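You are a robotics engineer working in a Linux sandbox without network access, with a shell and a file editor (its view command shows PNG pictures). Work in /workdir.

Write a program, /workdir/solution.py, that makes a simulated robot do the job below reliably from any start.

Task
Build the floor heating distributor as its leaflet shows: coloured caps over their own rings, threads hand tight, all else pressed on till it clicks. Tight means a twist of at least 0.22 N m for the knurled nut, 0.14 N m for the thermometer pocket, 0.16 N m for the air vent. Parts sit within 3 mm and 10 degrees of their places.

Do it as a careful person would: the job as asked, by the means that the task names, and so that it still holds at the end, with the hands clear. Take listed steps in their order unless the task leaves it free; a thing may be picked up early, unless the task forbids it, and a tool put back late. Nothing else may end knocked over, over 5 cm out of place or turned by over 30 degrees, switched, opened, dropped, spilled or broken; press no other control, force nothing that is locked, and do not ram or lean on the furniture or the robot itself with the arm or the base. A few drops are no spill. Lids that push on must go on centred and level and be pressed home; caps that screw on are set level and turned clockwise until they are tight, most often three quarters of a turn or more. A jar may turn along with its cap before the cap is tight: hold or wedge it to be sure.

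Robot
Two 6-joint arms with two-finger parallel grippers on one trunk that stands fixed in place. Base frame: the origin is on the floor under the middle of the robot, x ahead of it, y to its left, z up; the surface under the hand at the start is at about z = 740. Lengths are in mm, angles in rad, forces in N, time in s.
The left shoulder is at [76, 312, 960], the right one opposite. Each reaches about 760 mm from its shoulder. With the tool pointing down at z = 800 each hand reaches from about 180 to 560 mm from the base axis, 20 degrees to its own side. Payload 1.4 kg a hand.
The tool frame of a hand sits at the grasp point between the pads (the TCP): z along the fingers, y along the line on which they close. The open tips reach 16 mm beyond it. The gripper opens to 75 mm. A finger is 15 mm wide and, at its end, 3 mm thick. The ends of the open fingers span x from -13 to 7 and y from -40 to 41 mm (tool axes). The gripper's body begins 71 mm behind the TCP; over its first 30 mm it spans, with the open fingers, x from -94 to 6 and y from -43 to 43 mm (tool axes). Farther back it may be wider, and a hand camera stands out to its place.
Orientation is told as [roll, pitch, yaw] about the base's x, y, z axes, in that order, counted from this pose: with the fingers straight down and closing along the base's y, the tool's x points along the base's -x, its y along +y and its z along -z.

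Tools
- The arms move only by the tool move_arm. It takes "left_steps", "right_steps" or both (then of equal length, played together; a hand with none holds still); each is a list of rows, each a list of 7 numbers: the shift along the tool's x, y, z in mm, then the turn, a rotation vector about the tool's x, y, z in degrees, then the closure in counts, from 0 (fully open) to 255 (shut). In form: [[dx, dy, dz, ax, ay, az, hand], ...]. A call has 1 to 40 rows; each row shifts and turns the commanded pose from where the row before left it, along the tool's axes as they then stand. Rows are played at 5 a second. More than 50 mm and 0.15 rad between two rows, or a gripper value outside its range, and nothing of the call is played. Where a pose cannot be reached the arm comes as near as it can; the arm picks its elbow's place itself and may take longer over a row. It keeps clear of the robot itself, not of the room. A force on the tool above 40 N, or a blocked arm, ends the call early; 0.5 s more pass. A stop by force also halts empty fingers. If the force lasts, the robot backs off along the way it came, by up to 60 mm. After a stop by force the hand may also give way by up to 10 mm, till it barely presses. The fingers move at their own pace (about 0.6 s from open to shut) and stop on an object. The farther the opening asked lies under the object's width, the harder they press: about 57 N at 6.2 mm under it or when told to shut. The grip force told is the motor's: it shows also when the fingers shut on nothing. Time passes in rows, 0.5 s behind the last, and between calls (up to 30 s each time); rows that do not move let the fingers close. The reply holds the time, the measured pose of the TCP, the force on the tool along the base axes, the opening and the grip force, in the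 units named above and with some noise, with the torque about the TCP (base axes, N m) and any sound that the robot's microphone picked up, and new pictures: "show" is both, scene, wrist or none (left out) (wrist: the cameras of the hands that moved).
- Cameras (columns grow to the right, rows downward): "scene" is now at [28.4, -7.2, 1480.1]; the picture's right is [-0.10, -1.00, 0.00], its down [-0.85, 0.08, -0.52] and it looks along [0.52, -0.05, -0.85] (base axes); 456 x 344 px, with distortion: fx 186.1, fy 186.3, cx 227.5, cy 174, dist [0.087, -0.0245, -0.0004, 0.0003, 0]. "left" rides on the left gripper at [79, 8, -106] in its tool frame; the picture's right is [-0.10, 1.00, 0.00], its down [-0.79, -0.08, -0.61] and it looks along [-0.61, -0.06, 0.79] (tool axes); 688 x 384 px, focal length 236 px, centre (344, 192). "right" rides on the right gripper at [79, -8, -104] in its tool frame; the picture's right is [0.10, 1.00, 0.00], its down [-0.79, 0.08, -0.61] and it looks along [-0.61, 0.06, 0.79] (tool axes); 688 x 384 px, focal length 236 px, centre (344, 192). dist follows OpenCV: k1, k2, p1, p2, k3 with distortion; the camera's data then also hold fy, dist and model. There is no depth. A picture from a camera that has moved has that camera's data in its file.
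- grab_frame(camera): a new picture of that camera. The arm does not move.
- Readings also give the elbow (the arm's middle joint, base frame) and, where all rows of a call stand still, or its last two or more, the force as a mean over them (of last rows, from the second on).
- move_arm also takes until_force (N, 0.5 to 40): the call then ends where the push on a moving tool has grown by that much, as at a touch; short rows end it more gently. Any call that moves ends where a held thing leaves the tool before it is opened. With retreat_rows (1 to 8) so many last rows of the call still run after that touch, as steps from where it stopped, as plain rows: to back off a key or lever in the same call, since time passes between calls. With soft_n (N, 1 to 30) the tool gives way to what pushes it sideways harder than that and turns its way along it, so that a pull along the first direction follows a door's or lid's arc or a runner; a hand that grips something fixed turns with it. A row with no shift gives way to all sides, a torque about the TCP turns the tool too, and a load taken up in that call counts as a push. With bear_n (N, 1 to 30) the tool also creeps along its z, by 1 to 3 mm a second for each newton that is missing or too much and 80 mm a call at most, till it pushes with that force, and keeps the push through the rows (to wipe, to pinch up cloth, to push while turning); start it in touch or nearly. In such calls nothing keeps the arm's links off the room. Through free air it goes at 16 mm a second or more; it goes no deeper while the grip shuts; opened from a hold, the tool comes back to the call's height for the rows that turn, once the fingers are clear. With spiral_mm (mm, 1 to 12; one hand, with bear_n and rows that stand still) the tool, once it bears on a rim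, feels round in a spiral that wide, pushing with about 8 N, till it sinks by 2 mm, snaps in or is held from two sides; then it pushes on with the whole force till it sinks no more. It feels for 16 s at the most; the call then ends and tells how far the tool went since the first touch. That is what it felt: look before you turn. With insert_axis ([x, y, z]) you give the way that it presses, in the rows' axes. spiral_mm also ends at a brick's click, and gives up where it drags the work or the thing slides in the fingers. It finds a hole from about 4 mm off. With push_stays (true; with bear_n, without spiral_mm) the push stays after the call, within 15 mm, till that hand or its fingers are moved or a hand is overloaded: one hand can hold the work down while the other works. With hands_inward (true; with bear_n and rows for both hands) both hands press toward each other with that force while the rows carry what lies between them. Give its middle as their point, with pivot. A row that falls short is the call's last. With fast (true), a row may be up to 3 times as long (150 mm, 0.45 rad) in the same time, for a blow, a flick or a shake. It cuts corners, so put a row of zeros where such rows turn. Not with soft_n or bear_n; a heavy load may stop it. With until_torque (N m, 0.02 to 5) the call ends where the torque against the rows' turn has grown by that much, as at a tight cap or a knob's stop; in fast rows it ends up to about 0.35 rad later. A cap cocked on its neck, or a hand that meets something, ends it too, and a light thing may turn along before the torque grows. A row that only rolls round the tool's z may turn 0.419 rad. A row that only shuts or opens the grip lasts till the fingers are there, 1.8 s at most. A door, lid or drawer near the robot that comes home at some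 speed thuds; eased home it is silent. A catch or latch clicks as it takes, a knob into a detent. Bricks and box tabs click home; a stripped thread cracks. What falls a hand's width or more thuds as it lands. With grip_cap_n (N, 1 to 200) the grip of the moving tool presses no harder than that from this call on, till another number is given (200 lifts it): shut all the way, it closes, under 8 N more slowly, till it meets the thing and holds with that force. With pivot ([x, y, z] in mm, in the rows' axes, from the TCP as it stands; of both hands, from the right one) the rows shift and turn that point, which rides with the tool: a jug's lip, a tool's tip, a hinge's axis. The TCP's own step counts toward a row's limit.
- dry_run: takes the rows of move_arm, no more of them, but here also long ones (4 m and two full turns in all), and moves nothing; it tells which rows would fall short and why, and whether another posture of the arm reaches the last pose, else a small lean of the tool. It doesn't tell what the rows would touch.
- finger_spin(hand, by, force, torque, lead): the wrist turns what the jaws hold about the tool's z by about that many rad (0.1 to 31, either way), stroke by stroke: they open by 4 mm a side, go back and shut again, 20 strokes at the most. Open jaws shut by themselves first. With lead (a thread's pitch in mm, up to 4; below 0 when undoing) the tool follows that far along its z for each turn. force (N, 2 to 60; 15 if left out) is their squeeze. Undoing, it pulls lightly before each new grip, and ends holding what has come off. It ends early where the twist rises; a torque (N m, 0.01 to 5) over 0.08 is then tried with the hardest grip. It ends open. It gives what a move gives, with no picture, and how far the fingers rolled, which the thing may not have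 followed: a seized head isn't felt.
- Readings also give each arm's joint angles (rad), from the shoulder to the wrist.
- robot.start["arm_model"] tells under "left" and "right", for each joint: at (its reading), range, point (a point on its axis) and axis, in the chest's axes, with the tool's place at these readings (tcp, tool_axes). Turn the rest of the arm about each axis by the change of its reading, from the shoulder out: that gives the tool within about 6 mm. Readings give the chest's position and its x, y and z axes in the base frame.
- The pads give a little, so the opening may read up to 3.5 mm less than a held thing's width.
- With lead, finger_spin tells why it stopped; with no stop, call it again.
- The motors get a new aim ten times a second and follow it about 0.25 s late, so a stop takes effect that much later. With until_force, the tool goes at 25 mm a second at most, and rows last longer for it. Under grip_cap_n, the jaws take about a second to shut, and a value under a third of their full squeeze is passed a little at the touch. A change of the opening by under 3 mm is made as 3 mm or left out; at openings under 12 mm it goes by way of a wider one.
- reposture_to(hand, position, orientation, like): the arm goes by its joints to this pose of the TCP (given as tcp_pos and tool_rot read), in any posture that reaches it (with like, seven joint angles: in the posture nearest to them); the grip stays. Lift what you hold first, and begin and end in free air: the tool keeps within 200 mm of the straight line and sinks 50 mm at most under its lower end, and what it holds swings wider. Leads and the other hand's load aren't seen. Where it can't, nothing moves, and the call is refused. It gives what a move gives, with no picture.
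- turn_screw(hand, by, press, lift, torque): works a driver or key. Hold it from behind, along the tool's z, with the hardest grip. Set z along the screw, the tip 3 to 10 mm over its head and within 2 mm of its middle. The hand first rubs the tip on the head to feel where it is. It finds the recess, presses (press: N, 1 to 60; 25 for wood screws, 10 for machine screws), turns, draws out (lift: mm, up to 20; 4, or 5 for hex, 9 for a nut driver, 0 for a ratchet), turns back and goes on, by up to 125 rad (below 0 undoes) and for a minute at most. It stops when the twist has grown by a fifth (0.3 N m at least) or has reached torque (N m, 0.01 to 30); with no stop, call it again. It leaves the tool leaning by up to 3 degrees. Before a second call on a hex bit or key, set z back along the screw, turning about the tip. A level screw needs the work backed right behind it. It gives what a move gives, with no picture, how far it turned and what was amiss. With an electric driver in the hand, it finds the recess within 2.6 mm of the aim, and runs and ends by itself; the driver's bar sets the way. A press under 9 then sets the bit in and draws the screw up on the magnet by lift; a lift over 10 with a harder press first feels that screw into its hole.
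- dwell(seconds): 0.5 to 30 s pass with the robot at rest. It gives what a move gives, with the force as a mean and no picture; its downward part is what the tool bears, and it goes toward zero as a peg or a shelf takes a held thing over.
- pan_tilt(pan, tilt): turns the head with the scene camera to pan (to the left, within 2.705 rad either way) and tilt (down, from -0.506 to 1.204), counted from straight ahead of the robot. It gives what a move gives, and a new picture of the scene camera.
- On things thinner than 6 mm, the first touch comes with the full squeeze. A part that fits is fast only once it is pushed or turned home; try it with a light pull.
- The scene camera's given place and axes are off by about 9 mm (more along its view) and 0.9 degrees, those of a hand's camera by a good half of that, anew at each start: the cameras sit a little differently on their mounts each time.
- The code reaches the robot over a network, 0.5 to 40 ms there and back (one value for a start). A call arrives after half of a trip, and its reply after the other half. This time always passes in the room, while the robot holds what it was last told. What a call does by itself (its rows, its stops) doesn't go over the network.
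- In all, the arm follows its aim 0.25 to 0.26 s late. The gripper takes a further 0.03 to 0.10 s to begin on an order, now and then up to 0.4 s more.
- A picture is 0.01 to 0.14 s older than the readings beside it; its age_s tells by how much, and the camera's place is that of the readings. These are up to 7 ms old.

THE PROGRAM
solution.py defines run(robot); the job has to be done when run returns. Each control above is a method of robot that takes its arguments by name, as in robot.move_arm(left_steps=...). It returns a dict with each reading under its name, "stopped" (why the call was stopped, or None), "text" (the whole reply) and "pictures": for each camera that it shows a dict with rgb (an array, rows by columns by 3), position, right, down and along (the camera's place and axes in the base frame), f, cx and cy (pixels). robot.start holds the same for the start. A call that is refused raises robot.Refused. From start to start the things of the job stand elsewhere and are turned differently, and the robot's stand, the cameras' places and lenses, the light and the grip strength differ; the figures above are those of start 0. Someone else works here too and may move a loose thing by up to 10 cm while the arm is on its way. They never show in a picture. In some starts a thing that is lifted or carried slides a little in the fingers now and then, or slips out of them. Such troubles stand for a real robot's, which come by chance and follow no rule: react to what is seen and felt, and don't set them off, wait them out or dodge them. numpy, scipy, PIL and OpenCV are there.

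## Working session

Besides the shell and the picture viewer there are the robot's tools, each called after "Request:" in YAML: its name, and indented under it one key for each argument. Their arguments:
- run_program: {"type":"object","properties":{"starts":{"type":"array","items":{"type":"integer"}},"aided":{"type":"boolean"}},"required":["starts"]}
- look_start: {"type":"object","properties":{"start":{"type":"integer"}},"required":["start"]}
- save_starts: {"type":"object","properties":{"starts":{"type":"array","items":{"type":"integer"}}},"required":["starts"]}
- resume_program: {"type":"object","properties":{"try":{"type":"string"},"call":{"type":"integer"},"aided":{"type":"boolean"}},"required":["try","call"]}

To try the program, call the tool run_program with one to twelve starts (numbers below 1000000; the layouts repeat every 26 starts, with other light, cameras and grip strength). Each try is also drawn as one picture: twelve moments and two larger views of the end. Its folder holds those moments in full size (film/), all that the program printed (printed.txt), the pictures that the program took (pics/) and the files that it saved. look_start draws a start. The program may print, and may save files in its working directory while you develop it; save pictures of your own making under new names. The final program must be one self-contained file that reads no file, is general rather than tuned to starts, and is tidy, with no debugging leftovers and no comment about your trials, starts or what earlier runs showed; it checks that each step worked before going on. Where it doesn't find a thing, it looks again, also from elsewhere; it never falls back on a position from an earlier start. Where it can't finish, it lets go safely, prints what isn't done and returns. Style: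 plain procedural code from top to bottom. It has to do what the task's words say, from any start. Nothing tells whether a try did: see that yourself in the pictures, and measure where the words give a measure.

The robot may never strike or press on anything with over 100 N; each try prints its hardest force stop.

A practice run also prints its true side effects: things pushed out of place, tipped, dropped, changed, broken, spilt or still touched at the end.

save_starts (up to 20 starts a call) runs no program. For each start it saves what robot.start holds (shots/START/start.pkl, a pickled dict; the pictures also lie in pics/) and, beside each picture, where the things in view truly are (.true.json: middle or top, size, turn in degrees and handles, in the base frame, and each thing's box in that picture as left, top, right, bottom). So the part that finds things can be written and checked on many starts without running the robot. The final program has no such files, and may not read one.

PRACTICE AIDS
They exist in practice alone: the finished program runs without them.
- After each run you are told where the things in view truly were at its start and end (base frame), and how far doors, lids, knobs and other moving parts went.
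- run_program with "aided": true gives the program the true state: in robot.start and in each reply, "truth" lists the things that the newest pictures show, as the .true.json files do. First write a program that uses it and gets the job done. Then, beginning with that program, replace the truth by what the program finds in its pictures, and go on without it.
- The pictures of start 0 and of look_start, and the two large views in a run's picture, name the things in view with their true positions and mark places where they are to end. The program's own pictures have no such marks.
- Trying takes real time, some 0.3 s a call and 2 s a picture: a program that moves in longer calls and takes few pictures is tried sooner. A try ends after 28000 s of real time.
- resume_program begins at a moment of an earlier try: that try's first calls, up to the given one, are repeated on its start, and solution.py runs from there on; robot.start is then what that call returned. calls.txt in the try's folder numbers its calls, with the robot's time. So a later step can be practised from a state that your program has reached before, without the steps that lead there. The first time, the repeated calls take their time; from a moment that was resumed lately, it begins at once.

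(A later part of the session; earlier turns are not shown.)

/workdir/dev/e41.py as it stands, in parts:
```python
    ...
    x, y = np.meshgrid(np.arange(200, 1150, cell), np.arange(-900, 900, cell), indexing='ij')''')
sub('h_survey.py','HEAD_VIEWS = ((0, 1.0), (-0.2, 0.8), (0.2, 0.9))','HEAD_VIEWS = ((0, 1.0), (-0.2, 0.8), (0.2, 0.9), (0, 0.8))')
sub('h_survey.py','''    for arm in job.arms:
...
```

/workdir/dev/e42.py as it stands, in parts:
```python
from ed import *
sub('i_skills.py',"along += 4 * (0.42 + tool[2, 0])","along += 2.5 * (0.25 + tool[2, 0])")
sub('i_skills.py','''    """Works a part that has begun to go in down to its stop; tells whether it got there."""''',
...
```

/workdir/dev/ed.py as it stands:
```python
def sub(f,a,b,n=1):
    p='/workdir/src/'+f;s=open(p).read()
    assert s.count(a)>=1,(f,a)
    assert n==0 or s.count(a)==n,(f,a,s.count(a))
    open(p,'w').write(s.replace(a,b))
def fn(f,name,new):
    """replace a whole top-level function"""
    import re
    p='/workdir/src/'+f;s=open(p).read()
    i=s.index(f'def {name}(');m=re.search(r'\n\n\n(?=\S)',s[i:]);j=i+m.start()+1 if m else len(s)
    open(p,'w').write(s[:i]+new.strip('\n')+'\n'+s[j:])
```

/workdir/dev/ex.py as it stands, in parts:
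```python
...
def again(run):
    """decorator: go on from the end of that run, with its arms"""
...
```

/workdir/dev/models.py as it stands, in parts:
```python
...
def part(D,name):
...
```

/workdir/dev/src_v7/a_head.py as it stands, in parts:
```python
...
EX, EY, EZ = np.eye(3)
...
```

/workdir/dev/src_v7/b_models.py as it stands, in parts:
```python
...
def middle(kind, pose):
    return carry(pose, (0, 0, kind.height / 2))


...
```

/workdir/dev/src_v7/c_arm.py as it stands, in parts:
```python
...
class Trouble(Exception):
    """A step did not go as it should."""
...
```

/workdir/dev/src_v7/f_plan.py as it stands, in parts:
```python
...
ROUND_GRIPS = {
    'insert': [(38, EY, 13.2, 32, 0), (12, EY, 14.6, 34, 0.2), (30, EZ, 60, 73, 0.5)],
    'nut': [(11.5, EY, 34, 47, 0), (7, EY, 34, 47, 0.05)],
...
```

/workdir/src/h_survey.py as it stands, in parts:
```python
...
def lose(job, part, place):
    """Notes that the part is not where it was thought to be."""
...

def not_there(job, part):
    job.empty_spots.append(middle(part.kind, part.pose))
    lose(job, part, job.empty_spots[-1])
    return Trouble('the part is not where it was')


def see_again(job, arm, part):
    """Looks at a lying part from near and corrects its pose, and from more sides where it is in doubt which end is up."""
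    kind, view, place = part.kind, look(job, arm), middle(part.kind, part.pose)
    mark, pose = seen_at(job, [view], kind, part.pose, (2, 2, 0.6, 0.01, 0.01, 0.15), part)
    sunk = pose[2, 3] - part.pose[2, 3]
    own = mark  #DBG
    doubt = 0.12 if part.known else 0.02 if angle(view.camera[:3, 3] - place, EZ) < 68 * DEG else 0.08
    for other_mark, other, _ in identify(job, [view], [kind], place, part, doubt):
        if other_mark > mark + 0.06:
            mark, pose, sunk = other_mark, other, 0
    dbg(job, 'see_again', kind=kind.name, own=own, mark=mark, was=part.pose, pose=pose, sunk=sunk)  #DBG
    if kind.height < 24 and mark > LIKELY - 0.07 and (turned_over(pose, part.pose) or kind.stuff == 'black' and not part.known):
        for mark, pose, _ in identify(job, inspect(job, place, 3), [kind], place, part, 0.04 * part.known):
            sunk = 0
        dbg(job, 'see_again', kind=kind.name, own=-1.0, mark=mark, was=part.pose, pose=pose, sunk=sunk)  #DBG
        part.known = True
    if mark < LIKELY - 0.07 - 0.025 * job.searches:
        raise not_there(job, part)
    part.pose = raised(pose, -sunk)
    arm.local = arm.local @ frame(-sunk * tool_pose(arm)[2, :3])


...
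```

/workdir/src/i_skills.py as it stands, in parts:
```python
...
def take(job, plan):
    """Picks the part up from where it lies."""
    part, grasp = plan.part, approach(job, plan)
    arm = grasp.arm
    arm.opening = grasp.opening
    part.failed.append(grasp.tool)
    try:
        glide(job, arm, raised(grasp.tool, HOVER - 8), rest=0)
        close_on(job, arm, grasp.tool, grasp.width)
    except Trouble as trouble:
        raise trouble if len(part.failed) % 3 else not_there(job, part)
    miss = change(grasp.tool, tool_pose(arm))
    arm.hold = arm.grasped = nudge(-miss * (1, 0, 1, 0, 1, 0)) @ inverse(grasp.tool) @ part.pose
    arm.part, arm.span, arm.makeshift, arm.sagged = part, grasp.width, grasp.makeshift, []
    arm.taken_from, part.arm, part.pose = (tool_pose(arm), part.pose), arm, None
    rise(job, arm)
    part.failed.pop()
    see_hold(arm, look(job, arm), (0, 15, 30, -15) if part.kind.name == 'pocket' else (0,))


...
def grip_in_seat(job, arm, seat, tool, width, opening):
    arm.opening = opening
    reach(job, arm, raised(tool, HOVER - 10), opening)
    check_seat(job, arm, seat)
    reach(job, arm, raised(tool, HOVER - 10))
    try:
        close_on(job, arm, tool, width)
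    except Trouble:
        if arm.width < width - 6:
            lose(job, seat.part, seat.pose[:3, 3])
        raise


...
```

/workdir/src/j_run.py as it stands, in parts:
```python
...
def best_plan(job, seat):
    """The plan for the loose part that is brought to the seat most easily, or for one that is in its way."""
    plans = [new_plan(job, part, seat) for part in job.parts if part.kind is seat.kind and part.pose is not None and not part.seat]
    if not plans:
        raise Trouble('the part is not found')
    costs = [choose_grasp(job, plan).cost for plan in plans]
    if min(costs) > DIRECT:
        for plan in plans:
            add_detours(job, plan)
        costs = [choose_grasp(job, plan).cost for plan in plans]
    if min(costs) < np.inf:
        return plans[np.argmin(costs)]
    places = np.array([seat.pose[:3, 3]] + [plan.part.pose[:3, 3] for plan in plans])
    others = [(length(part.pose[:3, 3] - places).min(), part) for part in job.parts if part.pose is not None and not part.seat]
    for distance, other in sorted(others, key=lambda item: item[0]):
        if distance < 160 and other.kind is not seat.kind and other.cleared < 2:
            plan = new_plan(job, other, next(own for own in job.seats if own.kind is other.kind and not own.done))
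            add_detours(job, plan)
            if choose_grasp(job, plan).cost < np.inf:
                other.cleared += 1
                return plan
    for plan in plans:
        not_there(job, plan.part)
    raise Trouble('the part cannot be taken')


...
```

```bash
cd /workdir/dev; PYTHONPATH=. python3 - <<'E'
from ed import *
fn('h_survey.py','not_there','''def doubt_place(job, part):
    """Gives up the pose of a lying part, and trusts less in what is seen there again."""
    job.empty_spots.append(middle(part.kind, part.pose))
    lose(job, part, job.empty_spots[-1])
''')
sub('h_survey.py',"        raise not_there(job, part)\n","        doubt_place(job, part)\n        raise Trouble('the part is not where it was')\n")
sub('j_run.py','not_there(job, plan.part)','doubt_place(job, plan.part)')
sub('i_skills.py','''    except Trouble as trouble:
        raise trouble if len(part.failed) % 3 else not_there(job, part)
''','''    except Trouble:
        if len(part.failed) % 3 == 0:
            doubt_place(job, part)
        raise
''')
E
grep -n not_there ../src/*; awk '$1>115 && $1<215' ../runs/030_start1026/out.txt | grep -vE ' push |feel' | cut -c1-220; grep -h 'jaws closed' ../runs/02[1-9]*/out.txt ../runs/03*/out.txt ../runs/02[67]*/printed.txt | grep -v trouble | sort | uniq -c
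```

```text
 116.9 #64 aimed along=-1.06 across=0 mouth=[ 0.  93.  69.7] foot=[-1.54 93.56 72.42]
 129.3 #74 check_seat kind=insert mark=0.67 off=[ 0.69  0.13 -0.31  0.01  0.03  0.07] TRUE-EST=[0.  0.  0.3] t0 y-39.0
 129.3 #74 done kind=insert
 129.3 #74 grasp kind=insert arm=left cost=0.11 awkward=0.04 makeshift=False tool=[-197.4  304.7   35.1]t138h4 width=13.20 pose=[-190.3  305.4   -8.8]t0h-150
 133.8 #76 see_again kind=insert own=0.80 mark=0.80 was=[-190.3  305.4   -8.8]t0h-150 pose=[-189.8  305.1   -8.8]t1h-176 sunk=-0.00 TRUE-EST=[-0.8 -0.  -0.2] t0 y-38.0
 138.3 #80 close_on miss=[ 1.01 -0.16  0.55 -0.   -0.   -0.  ] force=[-0.9  0.3  0.9]
 139.4 #81 trouble text=the jaws closed to 21 mm on a part of 13 mm
 141.9 #83 grasp kind=insert arm=left cost=0.11 awkward=0.05 makeshift=False tool=[-84.9 517.8  35.3]t137h29 width=13.20 pose=[-78.6 521.4  -8.6]t1h-130
 145.8 #85 see_again kind=insert own=0.86 mark=0.86 was=[-78.6 521.4  -8.6]t1h-130 pose=[-78.7 520.8  -8.8]t1h-154 sunk=-0.25 TRUE-EST=[ 0.1  0.4 -0.1] t0 y-41.0
 150.3 #89 close_on miss=[ 0.4  -0.39 -0.13 -0.   -0.   -0.01] force=[-2.9 -1.2  1.3]
 152.9 #92 see_hold kind=insert mark=0.78 loose=0.71 slid=False pose=[-80.4 518.   28.1]t1h73 d=[-0.35 -0.58  0.79] a=0.9 TRUE-EST=[-0.7 -0.3 -0.1] t1 y-40.0
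 152.9 #92 deliver seat=0.07 place=inf
 152.9 #92 put_in kind=insert arm=left tool=[-6.9 34.  89.6]t137h-20
 159.4 #94 see_hold kind=insert mark=0.71 loose=0.66 slid=False pose=[-0.2 30.5 80. ]t0h-26 d=[-0.22 -0.06 -0.01] a=0.2 TRUE-EST=[-0.   0.6 -0. ] t1 y-87.0
 162.6 #97 aimed along=-1.07 across=0 mouth=[ 0.  31.  69.7] foot=[-1.28 31.13 73.73]
 175.0 #107 check_seat kind=insert mark=0.65 off=[ 0.22 -0.53  0.03  0.01  0.04  0.44] TRUE-EST=[0.  0.  0.3] t0 y-87.0
 175.0 #107 done kind=insert
 175.0 #107 grasp kind=insert arm=left cost=0.14 awkward=0.06 makeshift=False tool=[-119.5  182.1   43. ]t132h-13 width=13.20 pose=[-112.2  180.2   -0.3]t0h111
 179.1 #109 see_again kind=insert own=0.81 mark=0.81 was=[-112.2  180.2   -0.3]t0h111 pose=[-111.9  180.    -0.3]t1h-26 sunk=-0.05 TRUE-EST=[-1.4  0.1  0.3] t0 y-165.0
 183.6 #113 close_on miss=[ 0.12  0.01  1.38 -0.   -0.    0.  ] force=[-2.4  0.2  2.2]
 184.7 #114 trouble text=the jaws closed to 0 mm on a part of 13 mm
 187.4 #116 grasp kind=insert arm=right cost=0.20 awkward=0.09 makeshift=False tool=[-116.9  173.5   41.4]t120h50 width=13.20 pose=[-111.9  180.    -0.3]t1h-26
 200.5 #119 see_again kind=insert own=0.10 mark=0.10 was=[-111.9  180.    -0.3]t1h-26 pose=[-115.7  178.7    1.6]t1h-16 sunk=1.86 TRUE-EST=[-63.8  10.4 -28.6] t106 y-39.0
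 200.5 #119 trouble text=the part is not where it was
      1 insert: the jaws closed to 0 mm on a part of 13 mm.
      3 insert: the jaws closed to 21 mm on a part of 13 mm.
      1 insert: the jaws closed to 22 mm on a part of 13 mm.
      1 nut: the jaws closed to 27 mm on a part of 34 mm.
      2 nut: the jaws closed to 28 mm on a part of 34 mm.
```

```bash
cd /workdir; awk '$1>500 && $1<600' runs/030_start1016/out.txt | grep -vE ' push |axis_of' | cut -c1-190 | sed 's/kind=nut //' | head -60
```

```text
 504.2 #283 aimed along=-2.34 across=0 mouth=[ 0.14 30.8  78.5 ] foot=[-1.82 29.81 80.64]
 505.9 #284 feel height=72.50 foot=[-0.12  0.57 77.27] force=[-0.8  0.2  3.1]
 508.6 #287 see_hold mark=0.42 loose=0.34 slid=False pose=[ -0.4  30.6 114.2]t0h-5 d=[ 0.03  0.06 -0.01] a=0.1 TRUE-EST=[ 1.4 -0.6  0.8] t1 y69.0
 513.0 #291 aimed along=-0.75 across=0 mouth=[-0.05 30.83 78.5 ] foot=[-0.62 29.92 80.68]
 514.7 #292 feel height=72.50 foot=[ 2.33  1.48 77.41] force=[-0.3 -1.2  3.9]
 517.4 #295 see_hold mark=0.47 loose=0.37 slid=False pose=[ -0.9  29.1 116.6]t0h-3 d=[-0.02  0.15  0.  ] a=0.1 TRUE-EST=[ 1.9 -1.1  0.4] t1 y69.0
 522.0 #299 aimed along=-1.75 across=1.30 mouth=[ 0.01 30.93 78.5 ] foot=[-2.   29.69 80.12]
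 523.7 #300 feel height=72.50 foot=[ 1.34  1.56 77.03] force=[-2.8 -2.1  3.6]
 526.4 #303 see_hold mark=0.46 loose=0.37 slid=False pose=[  1.2  30.4 115. ]t0h3 d=[ 0.03  0.18 -0.  ] a=0.0 TRUE-EST=[ 1.8 -0.4  0. ] t1 y69.0
 530.8 #307 aimed along=-1.75 across=-1.30 mouth=[-0.08 30.82 78.5 ] foot=[-1.82 28.62 79.43]
 532.4 #308 feel height=72.50 foot=[ 0.87 -1.04 77.  ] force=[-0.9  0.   3.8]
 535.0 #311 see_hold mark=0.44 loose=0.36 slid=False pose=[  0.8  28.2 115.4]t0h-1 d=[-0.02 -0.19  0.03] a=0.1 TRUE-EST=[ 2.2 -1.2  0.6] t1 y69.0
 539.7 #315 aimed along=0.85 across=0 mouth=[ 0.03 30.83 78.5 ] foot=[ 1.36 30.42 80.69]
 541.4 #316 feel height=72.50 foot=[ 2.36  1.32 77.37] force=[-5.1 -3.7  5.7]
 544.1 #319 see_hold mark=0.44 loose=0.35 slid=False pose=[  0.   29.9 116.3]t0h28 d=[-0.01  0.08 -0.  ] a=0.1 TRUE-EST=[ 2.  -0.9  0.7] t1 y69.0
 548.5 #323 aimed along=-3.75 across=0 mouth=[-0.03 30.83 78.5 ] foot=[-3.19 27.69 80.84]
 550.2 #324 feel height=72.50 foot=[-0.57 -0.19 76.72] force=[-3.1 -1.6  3.2]
 552.9 #327 see_hold mark=0.38 loose=0.30 slid=False pose=[  0.1  30.9 113.9]t0h79 d=[ 0.03 -0.14 -0.02] a=0.1 TRUE-EST=[ 1.9 -0.9  0.1] t1 y69.0
 557.5 #331 aimed along=-0.35 across=1.80 mouth=[-0.03 30.89 78.5 ] foot=[-1.67 32.24 80.28]
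 559.3 #332 feel height=72.50 foot=[ 1.07  2.65 77.27] force=[-2.7 -2.5  1.7]
 561.9 #335 see_hold mark=0.50 loose=0.42 slid=False pose=[ -0.6  30.3 116.2]t0h60 d=[0.01 0.2  0.01] a=0.1 TRUE-EST=[ 1.6 -1.4  0.8] t1 y69.0
 566.6 #339 aimed along=-0.35 across=-1.80 mouth=[ 0.06 30.86 78.5 ] foot=[-0.04 29.12 80.56]
 568.3 #340 feel height=72.50 foot=[ 1.92  0.34 76.88] force=[-3.7 -2.7  4.4]
 571.0 #343 see_hold mark=0.44 loose=0.35 slid=False pose=[  0.2  28.4 115.1]t0h38 d=[ 0.01 -0.14 -0.01] a=0.1 TRUE-EST=[ 1.7 -0.4 -0.1] t1 y69.0
 575.7 #347 aimed along=2.45 across=0 mouth=[-0.01 31.01 78.5 ] foot=[ 6.23 35.06 89.79]
 577.4 #348 feel height=72.50 foot=[ 7.92  5.17 87.35] force=[-11.2  -7.   15.4]
 580.3 #350 trouble text=the part does not go in
 581.8 #351 deliver seat=inf place=1.72
 581.8 #351 set_down tool=[-261.7   74.7    9.7]t127h65 pose=[-260.   84.   -9.]t0h-108
 587.2 #353 see_hold mark=0.51 loose=0.42 slid=False pose=[-257.    82.7   22.1]t3h-113 d=[-2.24  0.28 -1.39] a=3.7 TRUE-EST=[ 2.2 -0.2 -3.1] t5 y100.0
 593.8 #359 see_again own=0.76 mark=0.76 was=[-258.6   86.4   -9. ]t0h-108 pose=[-255.8   86.3   -8.6]t0h-53 sunk=0.32 TRUE-EST=[-0.2 -0.2 -0.4] t0 y100.0
 593.8 #359 grasp arm=left cost=0.62 awkward=0.03 makeshift=False tool=[-259.9   92.8   11.7]t144h-58 width=34 pose=[-255.8   86.3   -9. ]t0h-53
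```

```bash
cd /workdir/dev; PYTHONPATH=. python3 - <<'E'
from ed import *
sub('f_plan.py',"[(38, EY, 13.2, 32, 0),","[(39.5, EY, 13.2, 32, 0),")
E
cd /workdir; python3 dev/build.py dev; cd dev; (OMP_NUM_THREADS=1 timeout 560 python3 fake.py 8 0.003 0.15 > /tmp/f8.txt 2>&1 &) ; OMP_NUM_THREADS=1 timeout 560 python3 fake.py 3 0.003 0.15; sleep 25; for n in 3 8; do grep -E 'trouble|done|END|Trace|Error|FAKE|Not' /tmp/fake$n/out.txt | cut -c1-150 ; done; cd ..; python3 dev/build.py final; python3 /tmp/lint.py
```

```text
2158 lines
 112.2 #74 done kind=insert
 181.0 #117 done kind=insert
FAKE: shove insert
 193.8 #120 trouble text=the part is not where it was
 270.2 #170 done kind=insert
 347.3 #213 done kind=insert
 613.6 #360 done kind=nut
FAKE: shove vent
FAKE: hand touches brass [ -55. -361.   27.] call 302
FAKE: hand touches brass [ -56. -361.   21.] call 302
FAKE: hand touches brass [ -56. -361.   21.] call 302
FAKE: hand touches brass [ -55. -361.   17.] call 303
FAKE: hand touches brass [ -55. -361.   17.] call 303
FAKE: hand touches brass [ -55. -361.   17.] call 304
FAKE: hand touches brass [ -55. -361.   17.] call 304
FAKE: hand touches brass [ -53. -362.   28.] call 305
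 811.8 #460 done kind=nut
1026.7 #577 done kind=nut
1197.5 #662 done kind=nut
FAKE: hand touches brass [ -88. -344.   31.] call 591
FAKE: hand touches brass [ -88. -344.   31.] call 591
FAKE: hand touches brass [ -88. -345.   23.] call 592
FAKE: hand touches brass [ -88. -345.   23.] call 592
FAKE: hand touches brass [ -88. -345.   22.] call 593
FAKE: hand touches brass [ -88. -345.   21.] call 593
FAKE: hand touches brass [ -87. -346.   20.] call 593
FAKE: hand touches brass [ -87. -346.   20.] call 593
FAKE: hand touches brass [ -91. -346.   52.] call 597
FAKE: hand touches brass [ -91. -346.   46.] call 598
FAKE: hand touches brass [ -91. -346.   40.] call 598
FAKE: hand touches brass [ -91. -346.   34.] call 598
FAKE: hand touches brass [ -91. -346.   34.] call 598
FAKE: hand touches brass [ -91. -346.   29.] call 599
FAKE: hand touches brass [ -91. -346.   24.] call 599
FAKE: hand touches brass [ -91. -346.   24.] call 599
FAKE: hand touches brass [ -92. -346.   19.] call 600
FAKE: hand touches brass [ -92. -346.   19.] call 600
FAKE: hand touches brass [ -92. -346.   19.] call 601
FAKE: hand touches brass [ -92. -346.   19.] call 601
FAKE: hand touches brass [ -90. -346.   29.] call 602
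FAKE: hand touches brass [ -90. -346.   39.] call 602
FAKE: hand touches brass [ -91. -346.   49.] call 602
1257.7 #703 done kind=red
1330.8 #746 done kind=yellow
FAKE: slide
1369.4 #771 done kind=green
1402.3 #795 done kind=blue
1618.0 #909 done kind=pocket
1629.7 #912 trouble text=the part is not where it was
1826.3 #1014 done kind=vent
1903.8 #1058 done kind=dial
FAKE: drop
1938.4 #1077 trouble text=the held thing left the tool
FAKE: set down badly tip 12.13816594175739 -1.4964641969265564
2025.6 #1134 done kind=tip
2093.3 #1174 done kind=handle
END 2099.4 real 114 cpu 112
FAKE: shove dial
FAKE: shove insert
 109.8 #74 done kind=insert
FAKE: slide
FAKE: slide
 154.0 #101 done kind=insert
FAKE: shove red
 228.7 #144 done kind=insert
FAKE: slide
FAKE: slide
 317.8 #197 done kind=insert
FAKE: shove nut
 524.9 #299 done kind=nut
 737.3 #409 done kind=nut
 925.4 #507 done kind=nut
 930.5 #509 trouble text=the part is not where it was
FAKE: drop
 997.1 #550 trouble text=the held thing left the tool
1248.9 #698 done kind=nut
1261.6 #701 trouble text=the part is not where it was
1321.8 #735 done kind=red
1366.0 #760 done kind=yellow
1398.4 #783 done kind=green
FAKE: drop
1412.0 #793 trouble text=the held thing left the tool
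FAKE: drop
1460.3 #813 trouble text=the held thing left the tool
1467.0 #816 trouble text=a pose was out of reach
1472.2 #819 trouble text=a pose was out of reach
1546.8 #867 done kind=blue
1763.0 #978 done kind=pocket
1933.3 #1061 done kind=vent
1943.7 #1064 trouble text=the part is not where it was
2029.0 #1116 done kind=dial
2082.2 #1148 done kind=tip
2152.5 #1189 done kind=handle
END 2158.4 real 121 cpu 118
2070 lines
unused top []
dups ['GRIPS']
attrs never read []
[(7, 'from functools import partial'), (8, 'from itertools import product'), (9, 'from types import SimpleNamespace as Record'), (11, 'import cv2'), (12, 'import numpy as np'), (864, 'def in_the_open(piece, points):'), (877, "        if stuff == 'bore' and angle(high[0] - low[0], -centre) < 72 * DEG and in_the_open(piece, centre[None])[0]:"), (1531, '        brass += list(sample(piece.tint, project(piece, ring))[0, in_the_open(piece, ring - 7 * unit(ring))])')]
```

```bash
awk '$1>1440 && $1<1490' /tmp/fake8/out.txt | cut -c1-220
```

```text
1446.6 #805 see_again kind=blue own=0.97 mark=0.97 was=[-215.7   99.9   13.9]t180h89 pose=[-218.4   97.9   15.1]t179h41 sunk=1.13 TRUE-EST=[ 2.3  2.  -1.1] t180 y0
1451.0 #809 close_on miss=[ 0.35  0.31 -0.22  0.    0.    0.01] force=[-1.65  0.96  2.59]
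1453.8 #812 see_hold kind=blue mark=1.04 loose=1.00 slid=False pose=[-217.6   98.9   53.8]t180h3 d=[ 0.25 -0.06  0.97] a=0.9 TRUE-EST=[ 2.   1.6 -0.3] t180 y0
1453.8 #812 deliver seat=inf place=2.17
1453.8 #812 set_down kind=blue tool=[-302.4   42.4   17.7]t142h135 pose=[-299.9   39.9    8.9]t90h135
1460.3 #813 heard: thud
1460.3 #813 trouble text=the held thing left the tool
1467.0 #816 trouble text=a pose was out of reach
1472.2 #819 trouble text=a pose was out of reach
1482.4 #827 search place=[-150.   -93.    92.5] views=3 missing=[]
1482.4 #827 grasp kind=blue arm=right cost=2.25 awkward=0.06 makeshift=False tool=[-313.4   43.2   10.1]t129h42 width=36 pose=[-307.7   48.3   14.2]t180h-165
1488.7 #829 see_again kind=blue own=0.94 mark=0.94 was=[-307.7   48.3   14.2]t180h-165 pose=[-310.4   45.4   15.1]t179h46 sunk=0.92 TRUE-EST=[ 2.3  2.5 -1.1] t180 y0
```

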